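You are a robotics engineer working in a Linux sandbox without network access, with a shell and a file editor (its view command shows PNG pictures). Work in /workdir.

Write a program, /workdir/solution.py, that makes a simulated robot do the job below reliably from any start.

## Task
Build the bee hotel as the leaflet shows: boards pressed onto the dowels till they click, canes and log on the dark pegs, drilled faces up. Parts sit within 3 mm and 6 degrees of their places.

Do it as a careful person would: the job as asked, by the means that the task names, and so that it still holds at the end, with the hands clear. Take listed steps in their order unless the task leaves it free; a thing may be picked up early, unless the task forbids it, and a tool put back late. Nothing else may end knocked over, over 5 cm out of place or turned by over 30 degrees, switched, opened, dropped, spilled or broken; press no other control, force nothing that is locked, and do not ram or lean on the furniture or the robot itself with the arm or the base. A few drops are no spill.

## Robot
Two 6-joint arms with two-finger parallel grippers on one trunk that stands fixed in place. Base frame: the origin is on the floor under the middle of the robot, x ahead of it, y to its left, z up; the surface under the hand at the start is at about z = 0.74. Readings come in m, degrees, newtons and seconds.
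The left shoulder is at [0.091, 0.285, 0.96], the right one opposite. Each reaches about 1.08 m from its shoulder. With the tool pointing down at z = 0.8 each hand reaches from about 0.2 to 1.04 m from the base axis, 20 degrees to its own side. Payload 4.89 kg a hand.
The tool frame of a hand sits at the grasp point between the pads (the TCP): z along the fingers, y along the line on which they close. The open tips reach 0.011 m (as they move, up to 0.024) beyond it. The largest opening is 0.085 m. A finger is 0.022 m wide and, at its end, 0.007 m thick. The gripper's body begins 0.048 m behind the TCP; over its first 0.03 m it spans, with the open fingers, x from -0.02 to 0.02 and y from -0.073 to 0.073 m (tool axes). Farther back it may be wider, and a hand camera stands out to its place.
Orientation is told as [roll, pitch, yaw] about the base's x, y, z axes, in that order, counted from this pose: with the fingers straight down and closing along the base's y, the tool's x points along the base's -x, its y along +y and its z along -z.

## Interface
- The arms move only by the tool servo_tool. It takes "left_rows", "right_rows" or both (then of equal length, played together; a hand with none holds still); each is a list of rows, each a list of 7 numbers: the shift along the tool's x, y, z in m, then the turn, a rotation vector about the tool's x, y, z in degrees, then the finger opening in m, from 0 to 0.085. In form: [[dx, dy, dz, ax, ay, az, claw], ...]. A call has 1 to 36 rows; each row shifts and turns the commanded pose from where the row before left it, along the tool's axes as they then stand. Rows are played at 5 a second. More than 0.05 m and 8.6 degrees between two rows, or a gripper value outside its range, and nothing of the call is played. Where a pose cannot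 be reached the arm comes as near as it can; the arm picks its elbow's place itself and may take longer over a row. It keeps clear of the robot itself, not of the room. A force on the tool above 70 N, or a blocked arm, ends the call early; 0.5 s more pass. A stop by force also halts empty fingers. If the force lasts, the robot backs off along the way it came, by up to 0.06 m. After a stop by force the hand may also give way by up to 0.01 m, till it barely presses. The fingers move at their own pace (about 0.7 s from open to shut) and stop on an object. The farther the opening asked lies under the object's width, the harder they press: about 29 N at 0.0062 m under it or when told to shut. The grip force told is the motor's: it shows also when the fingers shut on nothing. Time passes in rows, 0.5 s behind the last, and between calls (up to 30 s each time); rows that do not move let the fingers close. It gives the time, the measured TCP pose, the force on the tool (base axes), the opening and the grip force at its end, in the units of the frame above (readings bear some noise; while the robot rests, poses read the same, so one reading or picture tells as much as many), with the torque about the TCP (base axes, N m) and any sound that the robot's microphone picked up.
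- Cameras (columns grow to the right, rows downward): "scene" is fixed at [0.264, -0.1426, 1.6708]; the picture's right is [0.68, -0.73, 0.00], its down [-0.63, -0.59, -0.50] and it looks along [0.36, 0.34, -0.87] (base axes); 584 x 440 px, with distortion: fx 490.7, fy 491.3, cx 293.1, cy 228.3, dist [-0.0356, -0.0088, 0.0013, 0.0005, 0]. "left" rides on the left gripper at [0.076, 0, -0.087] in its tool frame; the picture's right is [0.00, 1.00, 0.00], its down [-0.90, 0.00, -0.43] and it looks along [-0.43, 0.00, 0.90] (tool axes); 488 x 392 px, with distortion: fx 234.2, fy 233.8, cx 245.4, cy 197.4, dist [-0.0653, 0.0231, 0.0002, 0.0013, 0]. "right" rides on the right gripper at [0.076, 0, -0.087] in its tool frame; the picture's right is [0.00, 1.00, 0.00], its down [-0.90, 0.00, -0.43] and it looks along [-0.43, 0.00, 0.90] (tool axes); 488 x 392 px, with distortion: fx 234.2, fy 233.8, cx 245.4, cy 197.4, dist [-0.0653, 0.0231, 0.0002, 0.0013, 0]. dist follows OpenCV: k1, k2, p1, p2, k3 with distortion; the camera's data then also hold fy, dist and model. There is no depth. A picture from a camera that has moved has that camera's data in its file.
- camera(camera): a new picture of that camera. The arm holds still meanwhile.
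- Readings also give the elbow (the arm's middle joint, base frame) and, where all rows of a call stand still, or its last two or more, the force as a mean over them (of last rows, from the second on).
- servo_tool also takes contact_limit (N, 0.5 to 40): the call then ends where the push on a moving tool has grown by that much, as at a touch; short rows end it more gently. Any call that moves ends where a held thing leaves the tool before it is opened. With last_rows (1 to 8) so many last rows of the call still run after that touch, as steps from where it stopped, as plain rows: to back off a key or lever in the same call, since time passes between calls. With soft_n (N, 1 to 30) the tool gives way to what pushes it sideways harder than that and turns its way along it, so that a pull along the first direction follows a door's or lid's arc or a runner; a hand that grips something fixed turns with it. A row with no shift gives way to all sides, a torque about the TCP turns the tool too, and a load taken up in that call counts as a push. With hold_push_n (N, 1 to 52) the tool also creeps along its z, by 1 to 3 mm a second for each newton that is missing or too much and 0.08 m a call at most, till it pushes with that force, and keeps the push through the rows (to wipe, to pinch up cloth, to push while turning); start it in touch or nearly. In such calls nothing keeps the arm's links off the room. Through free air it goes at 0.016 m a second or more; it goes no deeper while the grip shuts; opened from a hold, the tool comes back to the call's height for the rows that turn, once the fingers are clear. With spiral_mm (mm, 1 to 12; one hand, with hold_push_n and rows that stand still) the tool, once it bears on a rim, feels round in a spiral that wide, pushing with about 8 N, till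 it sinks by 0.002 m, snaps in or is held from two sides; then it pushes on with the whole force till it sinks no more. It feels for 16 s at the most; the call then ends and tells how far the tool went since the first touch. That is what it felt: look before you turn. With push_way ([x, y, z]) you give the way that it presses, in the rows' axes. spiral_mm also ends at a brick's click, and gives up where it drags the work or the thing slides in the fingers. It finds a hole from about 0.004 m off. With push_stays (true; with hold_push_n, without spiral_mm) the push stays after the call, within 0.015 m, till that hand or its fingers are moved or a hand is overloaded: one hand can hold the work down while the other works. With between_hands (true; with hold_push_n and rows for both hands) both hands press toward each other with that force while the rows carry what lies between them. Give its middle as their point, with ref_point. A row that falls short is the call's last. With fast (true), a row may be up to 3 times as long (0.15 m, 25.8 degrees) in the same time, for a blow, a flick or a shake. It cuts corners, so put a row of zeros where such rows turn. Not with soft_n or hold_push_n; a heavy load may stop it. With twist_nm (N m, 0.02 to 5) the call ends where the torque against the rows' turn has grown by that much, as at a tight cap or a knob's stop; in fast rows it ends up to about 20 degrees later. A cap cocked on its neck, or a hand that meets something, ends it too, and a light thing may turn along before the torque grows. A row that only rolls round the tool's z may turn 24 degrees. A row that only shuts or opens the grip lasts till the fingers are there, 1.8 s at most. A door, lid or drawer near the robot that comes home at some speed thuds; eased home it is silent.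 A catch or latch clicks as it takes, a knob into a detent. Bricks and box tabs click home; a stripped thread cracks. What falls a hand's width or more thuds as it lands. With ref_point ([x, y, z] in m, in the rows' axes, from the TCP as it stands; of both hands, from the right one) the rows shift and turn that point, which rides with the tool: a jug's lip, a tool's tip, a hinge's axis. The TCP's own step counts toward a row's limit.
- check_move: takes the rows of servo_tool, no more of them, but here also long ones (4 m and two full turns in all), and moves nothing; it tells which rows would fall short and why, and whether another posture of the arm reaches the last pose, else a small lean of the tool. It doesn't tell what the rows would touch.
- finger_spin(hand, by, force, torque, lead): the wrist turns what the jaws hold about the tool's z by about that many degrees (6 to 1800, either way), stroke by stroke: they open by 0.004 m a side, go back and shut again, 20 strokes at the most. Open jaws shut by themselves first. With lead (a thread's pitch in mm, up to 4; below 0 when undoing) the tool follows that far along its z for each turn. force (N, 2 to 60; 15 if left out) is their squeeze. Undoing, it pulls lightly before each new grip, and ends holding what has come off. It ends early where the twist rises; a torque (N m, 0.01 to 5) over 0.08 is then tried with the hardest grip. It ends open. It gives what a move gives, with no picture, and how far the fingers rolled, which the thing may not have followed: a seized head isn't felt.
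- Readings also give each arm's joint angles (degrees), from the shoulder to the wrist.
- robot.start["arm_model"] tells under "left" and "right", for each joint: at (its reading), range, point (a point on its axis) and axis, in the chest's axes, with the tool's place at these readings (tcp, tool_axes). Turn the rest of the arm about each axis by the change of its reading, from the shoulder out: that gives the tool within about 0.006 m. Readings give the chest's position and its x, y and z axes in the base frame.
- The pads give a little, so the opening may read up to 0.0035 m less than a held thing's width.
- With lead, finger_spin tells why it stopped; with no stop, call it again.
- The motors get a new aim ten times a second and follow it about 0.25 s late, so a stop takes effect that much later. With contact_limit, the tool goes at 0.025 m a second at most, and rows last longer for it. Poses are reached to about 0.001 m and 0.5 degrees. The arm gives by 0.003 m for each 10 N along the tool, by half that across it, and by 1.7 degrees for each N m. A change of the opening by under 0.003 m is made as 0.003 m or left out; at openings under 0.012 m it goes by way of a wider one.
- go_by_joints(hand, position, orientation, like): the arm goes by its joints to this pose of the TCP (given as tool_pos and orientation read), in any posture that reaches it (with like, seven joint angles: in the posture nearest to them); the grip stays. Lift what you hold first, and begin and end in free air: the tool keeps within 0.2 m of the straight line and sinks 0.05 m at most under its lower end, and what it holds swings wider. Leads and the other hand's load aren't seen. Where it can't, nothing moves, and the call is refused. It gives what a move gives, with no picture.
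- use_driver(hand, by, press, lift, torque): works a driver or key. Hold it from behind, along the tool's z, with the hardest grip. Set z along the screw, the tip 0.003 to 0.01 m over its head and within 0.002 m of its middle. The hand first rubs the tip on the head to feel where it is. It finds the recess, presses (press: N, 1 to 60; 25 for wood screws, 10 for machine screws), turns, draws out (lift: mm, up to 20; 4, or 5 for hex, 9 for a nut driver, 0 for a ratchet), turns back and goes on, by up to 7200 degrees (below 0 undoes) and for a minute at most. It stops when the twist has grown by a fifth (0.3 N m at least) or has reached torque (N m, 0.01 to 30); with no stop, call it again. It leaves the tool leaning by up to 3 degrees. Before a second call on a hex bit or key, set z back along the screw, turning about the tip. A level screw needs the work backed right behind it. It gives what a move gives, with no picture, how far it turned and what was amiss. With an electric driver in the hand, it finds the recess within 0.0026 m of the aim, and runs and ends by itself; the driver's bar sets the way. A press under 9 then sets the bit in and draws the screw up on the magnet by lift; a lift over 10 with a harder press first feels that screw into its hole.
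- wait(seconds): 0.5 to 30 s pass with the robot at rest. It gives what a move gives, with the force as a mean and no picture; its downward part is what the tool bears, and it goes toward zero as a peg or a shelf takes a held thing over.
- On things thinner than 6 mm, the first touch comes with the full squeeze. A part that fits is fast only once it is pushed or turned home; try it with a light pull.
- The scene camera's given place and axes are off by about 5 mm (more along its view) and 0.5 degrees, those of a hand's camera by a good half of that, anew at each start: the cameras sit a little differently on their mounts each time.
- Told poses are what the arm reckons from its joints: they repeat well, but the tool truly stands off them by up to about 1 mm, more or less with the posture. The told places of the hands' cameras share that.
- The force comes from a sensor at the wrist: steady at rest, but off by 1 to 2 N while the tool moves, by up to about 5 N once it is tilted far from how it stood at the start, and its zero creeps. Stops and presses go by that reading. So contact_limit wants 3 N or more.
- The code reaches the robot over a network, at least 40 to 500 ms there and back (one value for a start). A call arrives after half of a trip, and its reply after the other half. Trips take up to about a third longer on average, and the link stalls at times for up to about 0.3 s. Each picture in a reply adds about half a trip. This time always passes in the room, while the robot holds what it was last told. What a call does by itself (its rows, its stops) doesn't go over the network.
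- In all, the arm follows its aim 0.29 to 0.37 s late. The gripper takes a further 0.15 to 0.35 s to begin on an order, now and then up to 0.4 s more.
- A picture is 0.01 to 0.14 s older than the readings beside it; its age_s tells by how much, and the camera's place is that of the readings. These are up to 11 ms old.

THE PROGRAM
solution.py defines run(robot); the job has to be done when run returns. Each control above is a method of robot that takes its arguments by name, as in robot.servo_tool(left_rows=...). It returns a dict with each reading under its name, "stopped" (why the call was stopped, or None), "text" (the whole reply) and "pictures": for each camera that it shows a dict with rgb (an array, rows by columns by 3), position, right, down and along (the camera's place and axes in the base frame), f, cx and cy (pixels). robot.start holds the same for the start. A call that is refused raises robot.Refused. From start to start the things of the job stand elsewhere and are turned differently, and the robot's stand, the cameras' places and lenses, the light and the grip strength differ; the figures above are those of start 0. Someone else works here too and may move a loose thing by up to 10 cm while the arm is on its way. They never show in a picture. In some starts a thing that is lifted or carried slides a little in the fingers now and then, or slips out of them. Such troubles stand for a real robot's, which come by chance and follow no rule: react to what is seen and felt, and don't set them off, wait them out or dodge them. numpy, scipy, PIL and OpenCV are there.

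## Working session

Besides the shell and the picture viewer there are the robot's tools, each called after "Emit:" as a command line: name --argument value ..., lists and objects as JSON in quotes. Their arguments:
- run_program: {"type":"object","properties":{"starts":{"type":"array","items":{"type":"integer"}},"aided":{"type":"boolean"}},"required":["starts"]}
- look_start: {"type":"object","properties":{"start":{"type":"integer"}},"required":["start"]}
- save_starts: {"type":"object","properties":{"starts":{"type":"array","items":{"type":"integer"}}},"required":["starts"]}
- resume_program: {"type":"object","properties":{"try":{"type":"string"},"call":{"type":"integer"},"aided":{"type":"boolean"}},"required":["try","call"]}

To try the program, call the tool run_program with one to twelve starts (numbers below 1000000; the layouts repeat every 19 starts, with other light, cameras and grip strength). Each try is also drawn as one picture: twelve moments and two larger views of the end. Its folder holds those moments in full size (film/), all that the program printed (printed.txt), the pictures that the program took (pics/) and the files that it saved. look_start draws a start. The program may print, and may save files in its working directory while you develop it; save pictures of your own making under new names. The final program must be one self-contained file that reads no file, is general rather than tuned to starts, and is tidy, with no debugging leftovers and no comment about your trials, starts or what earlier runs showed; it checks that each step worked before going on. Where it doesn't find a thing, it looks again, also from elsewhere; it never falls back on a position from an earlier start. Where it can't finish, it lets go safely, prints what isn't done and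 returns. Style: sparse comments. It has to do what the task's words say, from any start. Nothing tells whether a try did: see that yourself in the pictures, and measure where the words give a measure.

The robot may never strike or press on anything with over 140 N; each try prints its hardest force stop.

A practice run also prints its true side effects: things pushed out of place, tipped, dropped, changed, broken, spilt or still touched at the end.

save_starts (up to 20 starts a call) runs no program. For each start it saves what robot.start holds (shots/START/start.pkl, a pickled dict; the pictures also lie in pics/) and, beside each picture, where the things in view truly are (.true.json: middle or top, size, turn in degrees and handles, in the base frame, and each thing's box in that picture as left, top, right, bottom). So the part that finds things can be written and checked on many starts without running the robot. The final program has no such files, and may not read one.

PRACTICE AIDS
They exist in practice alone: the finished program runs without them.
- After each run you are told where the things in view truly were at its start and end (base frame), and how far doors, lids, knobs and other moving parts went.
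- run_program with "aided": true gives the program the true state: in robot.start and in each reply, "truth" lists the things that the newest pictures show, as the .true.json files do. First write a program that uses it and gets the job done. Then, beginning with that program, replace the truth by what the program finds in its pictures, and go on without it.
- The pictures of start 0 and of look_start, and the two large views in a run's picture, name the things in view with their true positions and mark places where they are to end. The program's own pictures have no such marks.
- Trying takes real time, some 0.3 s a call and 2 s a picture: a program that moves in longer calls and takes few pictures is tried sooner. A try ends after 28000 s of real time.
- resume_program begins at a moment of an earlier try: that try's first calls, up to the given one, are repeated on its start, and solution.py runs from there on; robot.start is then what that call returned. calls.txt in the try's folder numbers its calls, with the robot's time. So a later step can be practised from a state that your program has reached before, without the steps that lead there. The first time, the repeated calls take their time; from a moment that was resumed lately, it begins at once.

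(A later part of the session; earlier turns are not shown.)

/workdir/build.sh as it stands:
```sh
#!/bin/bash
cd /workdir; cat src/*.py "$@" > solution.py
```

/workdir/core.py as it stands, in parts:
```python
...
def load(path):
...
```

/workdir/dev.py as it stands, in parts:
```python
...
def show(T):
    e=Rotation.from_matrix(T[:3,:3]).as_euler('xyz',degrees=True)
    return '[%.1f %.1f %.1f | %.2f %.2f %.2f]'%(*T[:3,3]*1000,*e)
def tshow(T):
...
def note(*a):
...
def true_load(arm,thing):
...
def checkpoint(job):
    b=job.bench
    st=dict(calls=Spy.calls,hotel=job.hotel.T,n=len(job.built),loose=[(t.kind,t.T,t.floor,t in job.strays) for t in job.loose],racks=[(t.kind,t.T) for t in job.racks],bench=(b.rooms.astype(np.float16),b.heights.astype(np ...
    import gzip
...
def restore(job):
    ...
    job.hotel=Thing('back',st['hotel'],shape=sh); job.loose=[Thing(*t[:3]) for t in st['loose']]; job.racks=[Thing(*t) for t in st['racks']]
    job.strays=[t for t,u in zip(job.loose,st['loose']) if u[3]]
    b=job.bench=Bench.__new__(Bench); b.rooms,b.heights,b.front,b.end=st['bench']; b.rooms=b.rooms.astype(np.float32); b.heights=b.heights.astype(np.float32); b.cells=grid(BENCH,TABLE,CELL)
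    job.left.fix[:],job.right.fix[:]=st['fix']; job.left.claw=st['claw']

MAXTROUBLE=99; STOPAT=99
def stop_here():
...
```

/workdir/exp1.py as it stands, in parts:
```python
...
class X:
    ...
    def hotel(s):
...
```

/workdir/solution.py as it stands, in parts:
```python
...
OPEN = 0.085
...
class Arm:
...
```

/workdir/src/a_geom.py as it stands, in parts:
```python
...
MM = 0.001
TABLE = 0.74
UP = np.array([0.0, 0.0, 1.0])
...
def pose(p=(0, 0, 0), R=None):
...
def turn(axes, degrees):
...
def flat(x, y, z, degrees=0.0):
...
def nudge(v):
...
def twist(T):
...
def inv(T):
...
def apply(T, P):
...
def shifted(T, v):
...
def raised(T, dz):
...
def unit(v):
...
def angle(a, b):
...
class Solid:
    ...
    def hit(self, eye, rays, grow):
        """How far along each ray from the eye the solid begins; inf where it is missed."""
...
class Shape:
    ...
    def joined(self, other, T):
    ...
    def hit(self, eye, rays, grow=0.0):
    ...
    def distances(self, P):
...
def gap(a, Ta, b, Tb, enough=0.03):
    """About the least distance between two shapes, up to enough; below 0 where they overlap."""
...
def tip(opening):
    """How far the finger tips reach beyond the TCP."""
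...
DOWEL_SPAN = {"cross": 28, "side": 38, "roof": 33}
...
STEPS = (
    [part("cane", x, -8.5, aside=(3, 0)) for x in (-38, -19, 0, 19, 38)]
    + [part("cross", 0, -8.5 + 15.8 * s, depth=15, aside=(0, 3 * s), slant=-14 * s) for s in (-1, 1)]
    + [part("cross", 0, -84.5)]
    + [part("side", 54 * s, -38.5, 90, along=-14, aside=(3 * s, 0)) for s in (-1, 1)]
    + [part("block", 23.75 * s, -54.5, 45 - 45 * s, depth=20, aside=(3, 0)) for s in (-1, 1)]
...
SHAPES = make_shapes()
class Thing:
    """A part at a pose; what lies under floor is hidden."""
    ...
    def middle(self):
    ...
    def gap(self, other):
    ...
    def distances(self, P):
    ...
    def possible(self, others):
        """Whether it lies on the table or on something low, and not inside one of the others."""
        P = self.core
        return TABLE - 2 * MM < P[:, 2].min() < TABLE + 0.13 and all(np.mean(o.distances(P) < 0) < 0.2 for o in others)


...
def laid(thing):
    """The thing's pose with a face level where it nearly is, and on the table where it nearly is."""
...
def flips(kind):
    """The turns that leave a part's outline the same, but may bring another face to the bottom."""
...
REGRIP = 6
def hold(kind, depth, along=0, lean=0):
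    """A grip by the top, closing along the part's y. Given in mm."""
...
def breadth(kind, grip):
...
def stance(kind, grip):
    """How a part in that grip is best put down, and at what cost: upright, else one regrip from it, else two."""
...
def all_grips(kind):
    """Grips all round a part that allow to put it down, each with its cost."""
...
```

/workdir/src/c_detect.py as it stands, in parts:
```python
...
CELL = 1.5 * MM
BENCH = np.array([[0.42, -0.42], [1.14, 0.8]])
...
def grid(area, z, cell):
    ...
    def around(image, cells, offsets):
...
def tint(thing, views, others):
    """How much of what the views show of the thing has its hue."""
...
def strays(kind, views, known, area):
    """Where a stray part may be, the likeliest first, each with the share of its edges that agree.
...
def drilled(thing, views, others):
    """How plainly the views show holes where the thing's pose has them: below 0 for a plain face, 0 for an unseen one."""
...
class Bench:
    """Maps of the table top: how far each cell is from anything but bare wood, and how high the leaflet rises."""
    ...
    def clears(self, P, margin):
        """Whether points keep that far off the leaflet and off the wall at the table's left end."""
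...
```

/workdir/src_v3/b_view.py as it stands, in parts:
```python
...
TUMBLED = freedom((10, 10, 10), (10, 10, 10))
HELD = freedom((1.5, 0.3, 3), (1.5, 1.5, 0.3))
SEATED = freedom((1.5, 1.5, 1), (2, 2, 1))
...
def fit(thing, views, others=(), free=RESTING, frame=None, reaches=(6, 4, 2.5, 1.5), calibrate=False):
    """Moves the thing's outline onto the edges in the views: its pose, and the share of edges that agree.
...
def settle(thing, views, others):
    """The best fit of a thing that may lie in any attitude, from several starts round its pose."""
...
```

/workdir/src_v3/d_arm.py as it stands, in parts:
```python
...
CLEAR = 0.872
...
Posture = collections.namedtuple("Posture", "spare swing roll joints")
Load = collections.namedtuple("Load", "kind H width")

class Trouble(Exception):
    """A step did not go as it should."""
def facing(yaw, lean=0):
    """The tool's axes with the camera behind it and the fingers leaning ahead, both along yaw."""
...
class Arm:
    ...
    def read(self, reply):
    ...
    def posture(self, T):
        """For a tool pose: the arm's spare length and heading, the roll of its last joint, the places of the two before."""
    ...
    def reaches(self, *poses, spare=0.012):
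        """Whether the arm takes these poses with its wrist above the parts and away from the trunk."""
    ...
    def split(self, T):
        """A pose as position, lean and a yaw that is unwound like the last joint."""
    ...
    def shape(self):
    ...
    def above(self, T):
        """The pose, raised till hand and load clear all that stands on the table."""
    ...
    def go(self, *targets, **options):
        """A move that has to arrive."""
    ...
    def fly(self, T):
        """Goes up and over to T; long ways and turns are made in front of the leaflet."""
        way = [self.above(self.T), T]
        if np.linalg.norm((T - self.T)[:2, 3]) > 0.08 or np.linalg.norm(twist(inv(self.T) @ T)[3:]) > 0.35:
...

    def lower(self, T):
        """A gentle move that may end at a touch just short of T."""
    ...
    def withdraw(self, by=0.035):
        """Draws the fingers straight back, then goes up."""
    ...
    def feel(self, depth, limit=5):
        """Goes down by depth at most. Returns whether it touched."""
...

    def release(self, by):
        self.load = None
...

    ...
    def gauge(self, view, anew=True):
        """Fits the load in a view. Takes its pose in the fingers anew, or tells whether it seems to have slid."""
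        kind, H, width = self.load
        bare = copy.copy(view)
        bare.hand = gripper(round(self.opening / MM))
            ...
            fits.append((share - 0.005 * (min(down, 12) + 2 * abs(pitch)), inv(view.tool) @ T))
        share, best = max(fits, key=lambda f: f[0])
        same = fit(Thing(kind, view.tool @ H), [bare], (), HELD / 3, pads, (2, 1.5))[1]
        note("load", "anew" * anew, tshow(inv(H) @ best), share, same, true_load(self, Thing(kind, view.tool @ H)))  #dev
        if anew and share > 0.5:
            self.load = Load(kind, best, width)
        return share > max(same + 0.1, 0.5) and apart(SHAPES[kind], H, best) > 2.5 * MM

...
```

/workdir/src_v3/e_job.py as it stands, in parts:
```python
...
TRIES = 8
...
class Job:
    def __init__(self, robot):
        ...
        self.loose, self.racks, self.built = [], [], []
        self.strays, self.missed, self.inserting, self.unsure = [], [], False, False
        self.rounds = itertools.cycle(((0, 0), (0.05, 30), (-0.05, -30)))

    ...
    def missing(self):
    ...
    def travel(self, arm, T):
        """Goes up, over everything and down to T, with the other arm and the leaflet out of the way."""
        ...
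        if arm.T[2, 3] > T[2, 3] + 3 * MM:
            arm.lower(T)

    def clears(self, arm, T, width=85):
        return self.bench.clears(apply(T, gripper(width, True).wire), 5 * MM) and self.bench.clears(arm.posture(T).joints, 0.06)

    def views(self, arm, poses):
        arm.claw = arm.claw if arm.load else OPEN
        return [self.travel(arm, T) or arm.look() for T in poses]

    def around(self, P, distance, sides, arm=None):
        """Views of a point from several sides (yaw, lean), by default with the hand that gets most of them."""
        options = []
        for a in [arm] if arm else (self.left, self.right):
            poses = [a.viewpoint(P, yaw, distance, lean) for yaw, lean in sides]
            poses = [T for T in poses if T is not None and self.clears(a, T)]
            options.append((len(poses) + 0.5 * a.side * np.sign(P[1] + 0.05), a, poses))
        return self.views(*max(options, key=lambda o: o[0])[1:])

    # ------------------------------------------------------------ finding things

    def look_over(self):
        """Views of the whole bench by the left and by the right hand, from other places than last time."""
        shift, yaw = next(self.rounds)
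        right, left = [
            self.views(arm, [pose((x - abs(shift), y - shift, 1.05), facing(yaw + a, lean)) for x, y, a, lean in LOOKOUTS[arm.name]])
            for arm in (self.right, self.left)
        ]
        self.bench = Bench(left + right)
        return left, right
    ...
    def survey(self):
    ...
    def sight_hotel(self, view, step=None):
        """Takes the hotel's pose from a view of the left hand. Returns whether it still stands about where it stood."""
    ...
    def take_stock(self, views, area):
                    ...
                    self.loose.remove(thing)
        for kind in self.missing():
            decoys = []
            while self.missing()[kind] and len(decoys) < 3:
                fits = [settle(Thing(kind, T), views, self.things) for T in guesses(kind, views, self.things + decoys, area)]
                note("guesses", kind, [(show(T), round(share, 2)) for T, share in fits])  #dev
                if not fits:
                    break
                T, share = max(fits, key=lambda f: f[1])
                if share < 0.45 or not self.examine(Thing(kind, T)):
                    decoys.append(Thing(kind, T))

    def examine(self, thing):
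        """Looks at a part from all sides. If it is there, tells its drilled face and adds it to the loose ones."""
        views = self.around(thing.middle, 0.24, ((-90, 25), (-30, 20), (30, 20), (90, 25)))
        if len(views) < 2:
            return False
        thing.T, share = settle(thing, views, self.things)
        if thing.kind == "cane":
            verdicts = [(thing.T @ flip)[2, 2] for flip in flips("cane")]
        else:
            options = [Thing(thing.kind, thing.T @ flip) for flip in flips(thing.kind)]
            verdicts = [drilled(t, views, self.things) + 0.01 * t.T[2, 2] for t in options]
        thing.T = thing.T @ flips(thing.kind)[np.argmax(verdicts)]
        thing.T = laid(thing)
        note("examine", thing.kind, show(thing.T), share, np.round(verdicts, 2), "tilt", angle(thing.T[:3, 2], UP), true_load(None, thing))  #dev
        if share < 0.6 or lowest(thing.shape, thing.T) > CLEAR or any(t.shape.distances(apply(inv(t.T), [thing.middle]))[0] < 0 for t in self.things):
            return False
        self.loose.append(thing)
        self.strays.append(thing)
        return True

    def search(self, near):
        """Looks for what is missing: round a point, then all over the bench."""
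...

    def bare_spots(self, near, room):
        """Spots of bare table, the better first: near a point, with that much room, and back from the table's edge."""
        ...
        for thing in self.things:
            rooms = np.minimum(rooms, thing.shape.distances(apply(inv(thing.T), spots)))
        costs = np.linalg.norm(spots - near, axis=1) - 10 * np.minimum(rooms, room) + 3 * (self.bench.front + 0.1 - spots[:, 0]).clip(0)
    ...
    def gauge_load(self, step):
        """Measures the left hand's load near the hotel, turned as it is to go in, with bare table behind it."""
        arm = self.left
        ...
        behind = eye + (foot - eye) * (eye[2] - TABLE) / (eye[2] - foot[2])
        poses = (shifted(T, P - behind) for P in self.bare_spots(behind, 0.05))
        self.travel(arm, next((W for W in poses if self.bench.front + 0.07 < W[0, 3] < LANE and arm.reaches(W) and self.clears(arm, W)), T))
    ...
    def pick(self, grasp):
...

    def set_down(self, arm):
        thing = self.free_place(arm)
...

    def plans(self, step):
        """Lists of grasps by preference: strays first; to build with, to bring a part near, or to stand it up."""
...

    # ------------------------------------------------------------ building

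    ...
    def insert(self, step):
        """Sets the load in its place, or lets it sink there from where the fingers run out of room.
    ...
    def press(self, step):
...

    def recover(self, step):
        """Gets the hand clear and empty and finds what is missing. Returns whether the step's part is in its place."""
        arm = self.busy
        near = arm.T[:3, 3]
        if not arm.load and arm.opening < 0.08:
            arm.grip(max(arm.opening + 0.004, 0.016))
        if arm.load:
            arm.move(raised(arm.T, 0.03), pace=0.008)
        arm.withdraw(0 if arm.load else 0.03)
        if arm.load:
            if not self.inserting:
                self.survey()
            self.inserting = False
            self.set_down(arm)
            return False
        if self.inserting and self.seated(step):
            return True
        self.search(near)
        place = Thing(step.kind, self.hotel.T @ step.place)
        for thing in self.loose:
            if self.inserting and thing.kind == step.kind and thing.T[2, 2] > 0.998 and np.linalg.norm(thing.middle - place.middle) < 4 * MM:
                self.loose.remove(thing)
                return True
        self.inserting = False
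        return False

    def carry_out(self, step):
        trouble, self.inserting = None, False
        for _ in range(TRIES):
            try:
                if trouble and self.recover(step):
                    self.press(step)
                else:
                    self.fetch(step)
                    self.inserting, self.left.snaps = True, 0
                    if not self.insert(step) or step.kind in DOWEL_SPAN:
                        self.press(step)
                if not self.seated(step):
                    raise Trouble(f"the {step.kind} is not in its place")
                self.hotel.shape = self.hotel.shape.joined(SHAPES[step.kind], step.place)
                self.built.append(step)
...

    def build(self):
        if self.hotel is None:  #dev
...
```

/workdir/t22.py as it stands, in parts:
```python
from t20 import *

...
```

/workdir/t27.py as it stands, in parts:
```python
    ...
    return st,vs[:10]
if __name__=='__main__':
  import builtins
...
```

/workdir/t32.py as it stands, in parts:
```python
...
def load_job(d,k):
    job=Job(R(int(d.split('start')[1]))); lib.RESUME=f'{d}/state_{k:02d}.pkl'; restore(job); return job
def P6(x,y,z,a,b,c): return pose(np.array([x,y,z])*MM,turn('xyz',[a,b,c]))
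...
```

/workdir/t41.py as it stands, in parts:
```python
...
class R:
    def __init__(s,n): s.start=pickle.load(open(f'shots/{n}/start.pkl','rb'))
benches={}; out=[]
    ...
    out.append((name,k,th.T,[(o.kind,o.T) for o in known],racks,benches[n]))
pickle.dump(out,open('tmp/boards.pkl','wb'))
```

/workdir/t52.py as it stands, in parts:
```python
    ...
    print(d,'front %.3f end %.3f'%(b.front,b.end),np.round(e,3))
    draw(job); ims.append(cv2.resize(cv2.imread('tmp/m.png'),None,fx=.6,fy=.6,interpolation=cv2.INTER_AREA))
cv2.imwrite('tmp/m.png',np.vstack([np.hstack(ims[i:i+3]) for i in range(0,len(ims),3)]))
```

```bash
cd /workdir && cp -r src src_v3b && cat > tmp/edit1.py <<'EOF'
import re
def sub(f,a,b,n=1):
    s=open(f).read(); assert s.count(a)>=1,(f,a); assert n!=1 or s.count(a)==1,(f,a,s.count(a)); open(f,'w').write(s.replace(a,b))
def between(f,a,b,new):
    s=open(f).read(); i=s.index(a); j=s.index(b,i); open(f,'w').write(s[:i]+new+s[j:])
A,B,C,D,E=['src/'+n for n in ('a_geom.py','b_view.py','c_detect.py','d_arm.py','e_job.py')]
EOF
cat > tmp/e2.py <<'EOF'
exec(open('tmp/edit1.py').read())
sub(A,'TABLE - 2 * MM < P[:, 2].min()','TABLE - 7 * MM < P[:, 2].min()')
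sub(B,'(1.5, 1.5, 0.3))','(0.6, 1.5, 0.3))')
sub(D,'"kind H width")','"kind H width grip")')
sub(D,'''        """Goes up and over to T; long ways and turns are made in front of the leaflet."""
''','''        """Goes up and over to T; long ways and turns are made in front of the leaflet, those of a level hand at its rest."""
        if max(self.T[2, 2], T[2, 2]) > -0.5 and T is not self.rest:
            self.fly(self.rest)
''')
sub(D,'''        kind, H, width = self.load
        bare''','''        kind, H = self.load[:2]
        bare''')
between(D,'        share, best = max(fits','        return share > max(same','''        share, best = max(fits, key=lambda f: f[0])
        T, same = fit(Thing(kind, view.tool @ H), [bare], (), HELD / 3, pads, (2, 1.5))
        note("load", "anew" * anew, tshow(inv(H) @ best), share, same, tshow(inv(view.tool @ H) @ T), true_load(self, Thing(kind, view.tool @ H)))  #dev
        if anew and max(share, same) > 0.5:
            self.load = self.load._replace(H=best if share > same + 0.06 else inv(view.tool) @ T)
''')
sub(D,'''    def release(self, by):''','''    def seize(self, kind, grip, T):
        """Shuts on a part that is in that grip with the tool at T, and lifts it."""
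        width = breadth(kind, grip)
        self.grip(0)
        if abs(self.opening - width * MM) > 4 * MM:
            raise Trouble(f"the {self.name} hand did not get hold of the {kind}")
        self.load = Load(kind, nudge(twist(inv(self.T) @ T) * [1, 0, 1, 0, 1, 0]) @ inv(grip), width, grip)
        note("gripped", self.opening * 1000, self.force)  #dev
        self.go(raised(self.T, 0.03), pace=0.008)
        self.go(self.above(self.T))

    def release(self, by):''')
sub(E,'self.strays, self.missed, self.inserting, self.unsure = [], [], False, False','self.missed, self.inserting, self.unsure = [], False, False')
between(E,'''        for kind in self.missing():
            decoys''','    def search(self, near):','''        for kind in self.missing():
            tried = []
            for thing, share in strays(kind, views, self.things, area):
                note("stray", kind, show(thing.T), share, true_load(None, thing))  #dev
                new = thing.possible(self.things) and all(np.linalg.norm(thing.middle - P) > 0.02 for P in tried)
                if new and share > 0.45 and self.missing()[kind] and len(tried) < 3:
                    tried.append(thing.middle)
                    self.examine(thing)

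    def examine(self, thing):
        """Looks at a part from all sides. If it is there, tells its drilled face and adds it to the loose ones."""
        kind, near = thing.kind, thing.middle
        views = self.around(near, 0.24, ((-90, 25), (-30, 20), (30, 20), (90, 25)))
        if len(views) < 2:
            return False
        T, share = settle(thing, views, self.things)
        if share < 0.85:
            fits = [(t.T, s) for t, s in strays(kind, views, self.things, near[:2] + [[-0.08], [0.08]])]
            T, share = max([(T, share)] + fits, key=lambda f: f[1])
        options = [Thing(kind, T @ flip) for flip in flips(kind)]
        verdicts = [0.01 * t.T[2, 2] + (kind != "cane" and drilled(t, views, self.things)) for t in options]
        thing = Thing(kind, laid(options[np.argmax(verdicts)]))
        note("examine", kind, show(thing.T), share, np.round(verdicts, 2), "tilt", angle(thing.T[:3, 2], UP), "tint", tint(thing, views, self.things), thing.possible(self.things), true_load(None, thing))  #dev
        found = share > 0.6 and thing.possible(self.things) and tint(thing, views, self.things) > 0.4
        if found:
            self.loose.append(thing)
        return found

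''')
sub(E,'''rooms = np.minimum(rooms, thing.shape.distances(apply(inv(thing.T), spots)))''','''rooms = np.minimum(rooms, thing.distances(spots))''')
sub(E,'''"""Measures the left hand's load near the hotel, turned''','''"""Measures the left hand's load on the way to the hotel, turned''')
sub(E,'''in self.bare_spots(behind, 0.05))''','''in self.bare_spots(behind + (arm.T - T)[:3, 3] * [0.3, 0.3, 0], 0.05))''')
between(E,'''        arm.lower(T)
        arm.grip(0)''','    def set_down(self, arm):','''        arm.lower(T)
        arm.seize(thing.kind, grip, T)
        self.missed.pop()

    def free_place(self, arm):
        """A pose on the table for the load, from which the left hand can take it in a better grip."""
        kind, H, width, grip = arm.load
        effort, rest = stance(kind, grip)
        if rest is None:
            raise Trouble(f"the {kind} cannot be put down as it is held")
        better = [g for g in all_grips(kind) if g[1] < effort - effort % REGRIP] or [(hold(kind, 28), 0)]
        near = np.r_[(self.hotel.T[:2, 3] + arm.T[:2, 3]) / 2, TABLE]
        for P in self.bare_spots(near, 0.045 if rest[2, 2] > 0.9 else 0.07):
            if not self.left.reaches(raised(pose(P), 0.135) @ hold(kind, 20), spare=0.04):
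                continue
            options = []
            for yaw in range(0, 360, 20):
                thing = Thing(kind, flat(*P[:2], 0, yaw) @ rest)
                T = thing.T @ grip
                if arm.reaches(T) and self.bench.room(apply(thing.T, thing.shape.corners)).min() > 0.015:
                    if min(thing.gap(t) for t in self.things) > 0.028:
                        options.append((self.cost(arm, T, width), thing))
            for cost, thing in sorted(options, key=lambda o: o[0])[:5]:
                if np.isfinite(cost) and self.grasps([thing], [self.left], better):
                    return thing
        raise Trouble(f"there is no room for the {kind}")

''')
between(E,'    def plans(self, step):','    # ------------------------------------------------------------ building','''    def slide(self, thing, way):
        """Presses the shut fingers on a thing over the first of some spots, and draws it along the others."""
        eye = np.r_[way[0], 1]
        top = 1 - thing.shape.hit(apply(inv(thing.T), eye), -thing.T[2:3, :3], 0)[0]
        options = [(np.inf, None, None)]
        for arm, yaw in itertools.product((self.left, self.right), range(0, 360, 30)):
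            poses = [pose((*P, top + tip(0)), facing(yaw)) for P in way]
            if arm.reaches(*poses) and self.clears(arm, poses[-1], 0):
                options.append((self.cost(arm, poses[0], 0, thing), arm, poses))
        cost, arm, poses = min(options, key=lambda o: o[0])
        if not np.isfinite(cost):
            raise Trouble(f"the {thing.kind} is out of reach")
        note("slide", arm.name, show(poses[0]), show(poses[-1]), cost)  #dev
        arm.claw = 0
        self.travel(arm, raised(poses[0], 0.025))
        if not arm.feel(0.04, 4):
            raise Trouble(f"the {thing.kind} is not felt where it should be")
        arm.move(*[raised(T, arm.T[2, 3] - T[2, 3]) for T in poses[1:]], pace=0.005, hold_push_n=8, contact_limit=20)
        note("slid", show(arm.T), arm.force)  #dev
        thing.T = shifted(thing.T, np.r_[arm.T[:2, 3] - way[0], 0])
        arm.withdraw(0.02)

    def way_out(self, thing):
        """Spots along which a part gets clear of the others and comes to jut out over the table's front edge."""
        front, size = self.bench.front, thing.shape.radius
        cells = grid(np.array([[front + 0.018, BENCH[0, 1]], BENCH[1]]), TABLE + 5 * MM, 0.012)
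        P = cells.reshape(-1, 3)
        room = np.min([t.distances(P) for t in self.things + self.racks if t is not thing] + [self.bench.end - P[:, 1]], 0)
        toll = 1 + ((size - room).clip(0) / 0.006) ** 2 + 3 * (P[:, 0] < front + size)
        toll = (toll + 200 * (self.bench.at(self.bench.heights, P + (size, 0, 0)) > 0)).reshape(cells.shape[:2])
        total, y = np.full(np.add(toll.shape, 2), np.inf), cells[0, :, 1]
        total[1, 1:-1] = np.where((y > max(0.735 - front, 0.25)) & (y < self.bench.end - 0.2), toll[0] + 10 * np.abs(y - 0.42), np.inf)
        moves = list(itertools.product((-1, 0, 1), repeat=2))
        for _, move in itertools.product(range(150), moves):
            total[1:-1, 1:-1] = np.minimum(total[1:-1, 1:-1], np.roll(total, move, (0, 1))[1:-1, 1:-1] + toll * np.hypot(*move))
        at = np.add(np.unravel_index(np.argmin(np.linalg.norm(P - thing.middle, axis=1)), toll.shape), 1)
        way = [thing.middle[:2]]
        while len(way) < 2 or not np.array_equal(at, last):
            last, at = at, min((at + move for move in moves), key=lambda c: total[tuple(c)] + 0.9 * np.hypot(*c - at) * toll[tuple(at - 1)])
            way.append(cells[tuple(at - 1)][:2])
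        return way

    def draw_out(self, thing):
        """Draws a part that gives no hold a stretch toward the table's edge; there a flat board is taken by its faces."""
        way = self.way_out(thing)
        lying = thing.kind in DOWEL_SPAN and apply(thing.T, thing.shape.corners)[:, 2].max() < TABLE + 0.014
        arrives = lying and len(way) < 11
        self.loose.remove(thing)
        self.slide(thing, way if arrives else way[: np.clip(len(way) - 7, 3, 25 if lying else 9)])
        if not arrives or thing.middle[0] > self.bench.front + 0.022:
            if not self.examine(thing):
                raise Trouble(f"the {thing.kind} has not followed the fingers")
            return
        arm = self.left if thing.middle[1] > 0.35 else self.right
        tips = (self.bench.front - 0.012, thing.middle[1] + 0.016 * arm.side, thing.middle[2])
        T = pose(tips, turn("zyz", [-90 * arm.side, 90, -60 * arm.side])) @ pose((0, 0, -tip(0.012)))
        note("ledge", arm.name, show(T), true_load(None, thing))  #dev
        arm.claw = 0.04
        self.travel(arm, T @ pose((0, 0, -0.09)))
        arm.lower(T)
        self.unsure = True
        arm.seize(thing.kind, inv(thing.T) @ T, T)
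        self.set_down(arm)

    def draw_near(self):
        """Draws the hotel toward the left arm by what that lacks to reach over all its places."""
        arm = self.left
        lack = 0.02 - min(arm.posture(flat(*(self.hotel.T @ s.place)[:2, 3], CLEAR) @ hold(s.kind, s.depth)).spare for s in STEPS[len(self.built):])
        if lack > 0.012:
            P = apply(self.hotel.T, (0.01, -0.05, 0))
            ways = [turn("z", a) @ unit((arm.base - P) * [1, 1, 0]) * 1.2 * lack / np.cos(np.radians(a)) for a in (0, 20, -20, 40, -40)]
            way = max(ways, key=lambda v: min(gap(self.hotel.shape, shifted(self.hotel.T, v), t.shape, t.T, 0.01) for t in self.loose + self.racks))
            self.slide(self.hotel, [P[:2], (P + way)[:2]])
            self.sight_hotel(*self.around(self.hotel.T[:3, 3], 0.25, ((0, 0),), arm))

    def plans(self, step, things):
        """Lists of grasps by preference: to build with, to bring a part near, or to stand it up."""
        kind, standing = step.kind, [t for t in things if t.upright]
        flip = min((0, 180), key=lambda a: abs(self.left.posture(self.hotel.T @ step.place @ flat(0, 0, 0, a) @ hold(kind, 20)).roll))
        yield True, self.grasps(standing, [self.left], [(hold(kind, step.depth, -step.along if flip else step.along), 0)])
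        for leans in ((0,), (-15, 15), (-30, 30), (-45, 45)):
            yield False, self.grasps(standing, [self.left, self.right], [(hold(kind, 28, 0, lean), 0) for lean in leans])
        yield False, self.grasps(things, [self.left, self.right], all_grips(kind))

    def fetch(self, step):
        """Gets a part for the step into the left hand, a fallen one first, by way of the table where that is needed."""
        for _ in range(2 * TRIES):
            things = [t for t in self.loose if t.kind == step.kind]
            things = [t for t in things if not t.upright or t.gap(self.hotel) < 2 * MM] or things
            if not things:
                raise Trouble(f"no {step.kind} is to be seen")
            direct, grasps = next((plan for plan in self.plans(step, things) if plan[1]), (False, None))
            if not grasps:
                self.draw_out(things[0])
                continue
            self.unsure = not grasps[0].thing.upright
            self.pick(grasps[0])
            if direct:
                return self.gauge_load(step)
            self.set_down(grasps[0].arm)
        raise Trouble(f"the {step.kind} could not be brought near")

''')
between(E,'    def recover(self, step):','    def build(self):','''    def recover(self, step):
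        """Gets the hand clear and empty and finds what is missing. Returns whether the step's part is in its place."""
        arm = self.busy
        near = arm.T[:3, 3]
        if not arm.load and arm.opening < 0.08:
            arm.grip(max(arm.opening + 0.004, 0.016))
        if arm.load:
            arm.move(raised(arm.T, 0.03), pace=0.008)
        arm.withdraw(0 if arm.load else 0.05)
        if arm.load:
            if not self.inserting:
                self.survey()
            self.inserting = False
            self.set_down(arm)
            return False
        if self.inserting and self.seated(step):
            return True
        place = Thing(step.kind, self.hotel.T @ step.place)
        if not (self.inserting and self.examine(place)):
            self.search(near)
        for thing in self.loose:
            if self.inserting and thing.kind == step.kind and thing.T[2, 2] > 0.998 and np.linalg.norm(thing.middle - place.middle) < 4 * MM:
                self.loose.remove(thing)
                return True
        self.inserting = False
        return False

    def carry_out(self, step):
        trouble, self.inserting = None, False
        for _ in range(TRIES):
            try:
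                if trouble and self.recover(step):
                    self.press(step)
                else:
                    self.draw_near()
                    self.fetch(step)
                    self.inserting, self.left.snaps = True, 0
                    if not self.insert(step) or step.kind in DOWEL_SPAN:
                        self.press(step)
                    if not self.seated(step):
                        raise Trouble(f"the {step.kind} is not seen in its place")
                self.hotel.shape = self.hotel.shape.joined(SHAPES[step.kind], step.place)
                self.built.append(step)
                return
            except Trouble as error:
                trouble = error
                print(f"part {len(self.built) + 1}: {trouble}")
                note("TROUBLE", trouble)  #dev
                stop_here()  #dev
        raise trouble

''')
sub('dev.py',',t in job.strays) for t',') for t')
sub('dev.py',"    job.strays=[t for t,u in zip(job.loose,st['loose']) if u[3]]\n",'')
EOF
python3 tmp/e2.py && sed -i 's/^from t20 import \*/from lib import */' t22.py && cat t27.py | head -20; cat > t53.py <<'EOF'
from lib import *
import lib; lib.note=lambda *a:None
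class R:
    def __init__(s,n): s.start=pickle.load(open(f'shots/{n}/start.pkl','rb'))
def load_job(d,k):
    job=Job(R(int(d.split('start')[1])%19)); lib.RESUME=f'{d}/state_{k:02d}.pkl'; restore(job); return job
def P6(x,y,z,a,b,c): return pose(np.array([x,y,z])*MM,turn('xyz',[a,b,c]))
def draw(job,extra=(),out='tmp/m.png',way=()):
    b=job.bench; im=np.uint8(np.clip(128+b.rooms*2000,0,255)); im=cv2.cvtColor(im,cv2.COLOR_GRAY2BGR); im[b.heights>0,0]=255
    for t,c in [(t,(0,0,255)) for t in job.things]+[(t,(0,160,0)) for t in job.racks]+[(t,(0,200,255)) for t in extra]:
        for p in (apply(t.T,t.shape.wire)[:,:2]-BENCH[0])/CELL: cv2.circle(im,(int(p[1]),int(p[0])),1,c,-1)
    for P in way:
        p=(P-BENCH[0])/CELL; cv2.circle(im,(int(p[1]),int(p[0])),3,(255,0,255),-1)
    cv2.imwrite(out,im[::-1,::-1])
def board_cases():
    for name,k,T,known,racks,bench in pickle.load(open('tmp/boards.pkl','rb')):
        job=Job(R(int(name.split('.')[0]))); b=job.bench=Bench.__new__(Bench); b.rooms,b.heights,b.front,b.end=bench; b.cells=grid(BENCH,TABLE,CELL)
        job.hotel=Thing(*known[0]); job.loose=[Thing(*t) for t in known[1:]]; job.racks=[Thing(*t) for t in racks]
        yield name,job,Thing(k,T)
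if __name__=='__main__':
    ims=[]
    for name,job,th in board_cases():
        if th.upright: continue
        job.loose.append(th); t0=time.time(); way=job.way_out(th); t1=time.time()
        g=job.grasps([th],[job.left,job.right],all_grips(th.kind)); print(name,th.kind,len(way),'%.1f %.1f'%(t1-t0,time.time()-t1),[round(x.cost,1) for x in g[:2]])
        draw(job,[th],way=way); im=cv2.imread('tmp/m.png')[60:,:700]; cv2.putText(im,'%s %s slope %.0f %s'%(name,th.kind,90-abs(90-angle(th.T[:3,1],UP)),bool(g)),(10,30),0,1,(0,0,255),2); ims.append(cv2.resize(im,None,fx=.55,fy=.55,interpolation=cv2.INTER_AREA))
    while len(ims)%5: ims.append(ims[0]*0)
    cv2.imwrite('tmp/m.png',np.vstack([np.hstack(ims[i:i+5]) for i in range(0,len(ims),5)]))
EOF
export OMP_NUM_THREADS=1 OPENBLAS_NUM_THREADS=1; python3 t53.py
```

```text
from lib import *
import gzip,sys,json,re
def state(d):
    try: return pickle.load(gzip.open(d+'/state_00.pkl','rb'))
    except Exception: return pickle.load(open(d+'/state_00.pkl','rb'))
def survey_views(d):
    st=state(d); vs=[]
    for f in sorted(glob.glob(d+'/pics/*_left.png')+glob.glob(d+'/pics/*_right.png')):
        n=int(f.split('/')[-1][:3])
        if n==0 or n>st['calls']: continue
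        v=load_view(f,fix=st['fix'][0 if 'left' in f else 1])
        if abs(v.tool[2,3]-1.05)<0.003: vs.append(v)
    return st,vs[:10]
if __name__=='__main__':
  import builtins
  import lib; lib.note=lambda *a:None
  for d in sys.argv[2:]:
    try: st,vs=survey_views(d)
    except Exception as e: print(d,e); continue
    n=int(d.split('start')[1]); tr=truth(n)
10.0 cross 12 0.1 2.1 [np.float64(16.2), np.float64(16.2)]
11.0 cross 23 0.1 0.8 [np.float64(15.1), np.float64(15.1)]
11.1 roof 10 0.1 0.8 []
13.0 roof 21 0.2 0.0 []
13.1 cross 17 0.1 1.5 [np.float64(13.9), np.float64(13.9)]
13.2 cross 32 0.1 0.4 [np.float64(7.2), np.float64(7.5)]
18.0 cross 32 0.1 0.4 []
18.2 roof 5 0.1 0.0 []
2.0 roof 26 0.1 0.2 [np.float64(15.1), np.float64(15.4)]
2.0 side 27 0.2 1.8 []
2.1 roof 26 0.1 0.3 [np.float64(19.7), np.float64(19.8)]
2.1 side 27 0.1 0.4 []
3.0 roof 15 0.1 0.0 []
3.1 cross 11 0.1 1.2 [np.float64(12.3), np.float64(12.3)]
3.1 roof 15 0.1 0.0 []
3.1 side 31 0.1 0.6 [np.float64(17.6), np.float64(17.6)]
7.0 side 49 0.1 0.1 []
7.2 cross 52 0.1 0.6 [np.float64(12.0), np.float64(12.0)]
7.2 roof 22 0.1 0.0 []
9.0 side 25 0.1 0.5 []
9.2 roof 52 0.1 0.1 [np.float64(7.5), np.float64(8.1)]
```

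View /workdir/tmp/m.png

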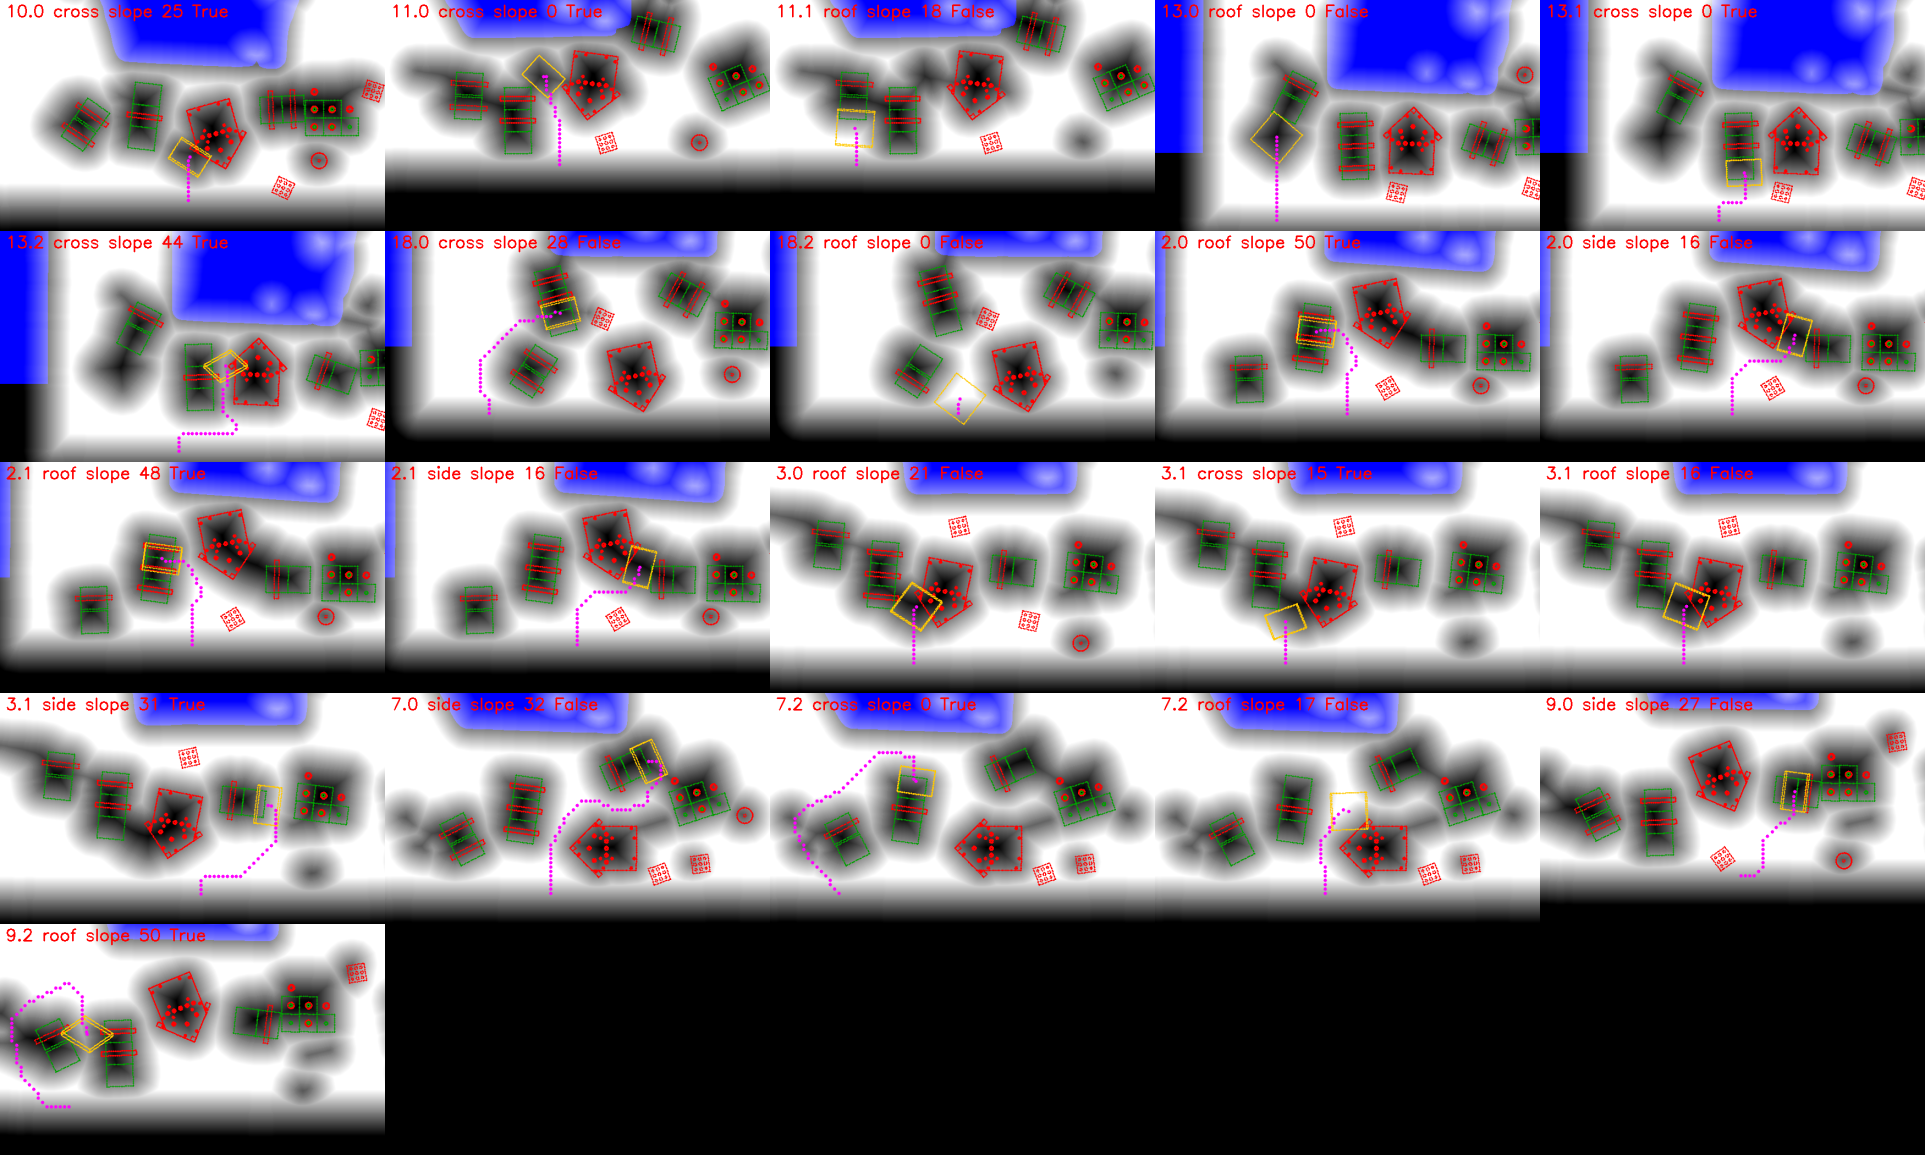

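```bash
cd /workdir && cat > drop.py <<'EOF'

class Drop:
    due=None; clock=0; done=set(); rng=None; job=None
DROPS=None; ORDER=None; CHANCE=1.0
_read,_play,_seize,_init=Arm.read,Arm.play,Arm.seize,Job.__init__
def _i(self,robot):
    if ORDER:
        first=[STEPS[k] for k in ORDER]; STEPS[:]=first+[s for k,s in enumerate(STEPS) if k not in ORDER]
    _init(self,robot); Drop.job=self
    Drop.seed=int(abs(robot.start['left_tool_pos'][0]*1e4)+robot.start['pictures']['left']['f']*1000)
Job.__init__=_i
def _r(self,reply):
    Drop.clock=reply.get('clock',Drop.clock); _read(self,reply)
Arm.read=_r
def _s(self,kind,grip,T):
    n=len(Drop.job.built); Drop.due=None
    if n not in Drop.done and (DROPS is None or n in DROPS):
        Drop.done.add(n); rng=np.random.default_rng([Drop.seed,n])
        if rng.random()<CHANCE: Drop.due=rng.uniform(0.8,8); Drop.t0=None
    _seize(self,kind,grip,T)
Arm.seize=_s
def _p(self,rows,**options):
    if self.load and Drop.due is not None:
        if Drop.t0 is None: Drop.t0=Drop.clock
        k=max(int((Drop.t0+Drop.due-Drop.clock)/0.2)-2,0)
        if k<len(rows):
            Drop.due=None; kind=self.load.kind; wide=min(self.opening+0.008,OPEN); self.load=None
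            self.read(self.robot.servo_tool(**{self.name+'_rows':[[*map(float,r),0.0 if i<k else wide] for i,r in enumerate(list(rows)[:k+3])]}))
            self.grip(wide); self.grip(0); note('DROPPED',kind,show(self.T))
            raise Trouble('let go on purpose')
    return _play(self,rows,**options)
Arm.play=_p
EOF
cat > tmp/x.py <<'EOF'
ORDER=[15,8,16,7]; STOPAT=2; MAXTROUBLE=7
EOF
./build.sh dev.py drop.py tmp/x.py; python3 -c "
import pickle; s=pickle.load(open('shots/0/start.pkl','rb')); print(s.keys(), s['pictures']['left'].keys())"; python3 -m pyflakes solution.py | head
```

```text
dict_keys(['stopped', 'text', 'clock', 'left_tool_pos', 'left_orientation', 'left_ft_force', 'left_ft_torque', 'left_finger_gap', 'left_finger_force', 'left_joint angles', 'left_elbow', 'right_tool_pos', 'right_orientation', 'right_ft_force', 'right_ft_torque', 'right_finger_gap', 'right_finger_force', 'right_joint angles', 'right_elbow', 'chest position', 'chest axes', 'pictures', 'arm_model']) dict_keys(['position', 'right', 'down', 'along', 'f', 'cx', 'cy', 'fy', 'dist', 'model', 'age_s', 'rgb'])
python3.13: No module named pyflakes
```

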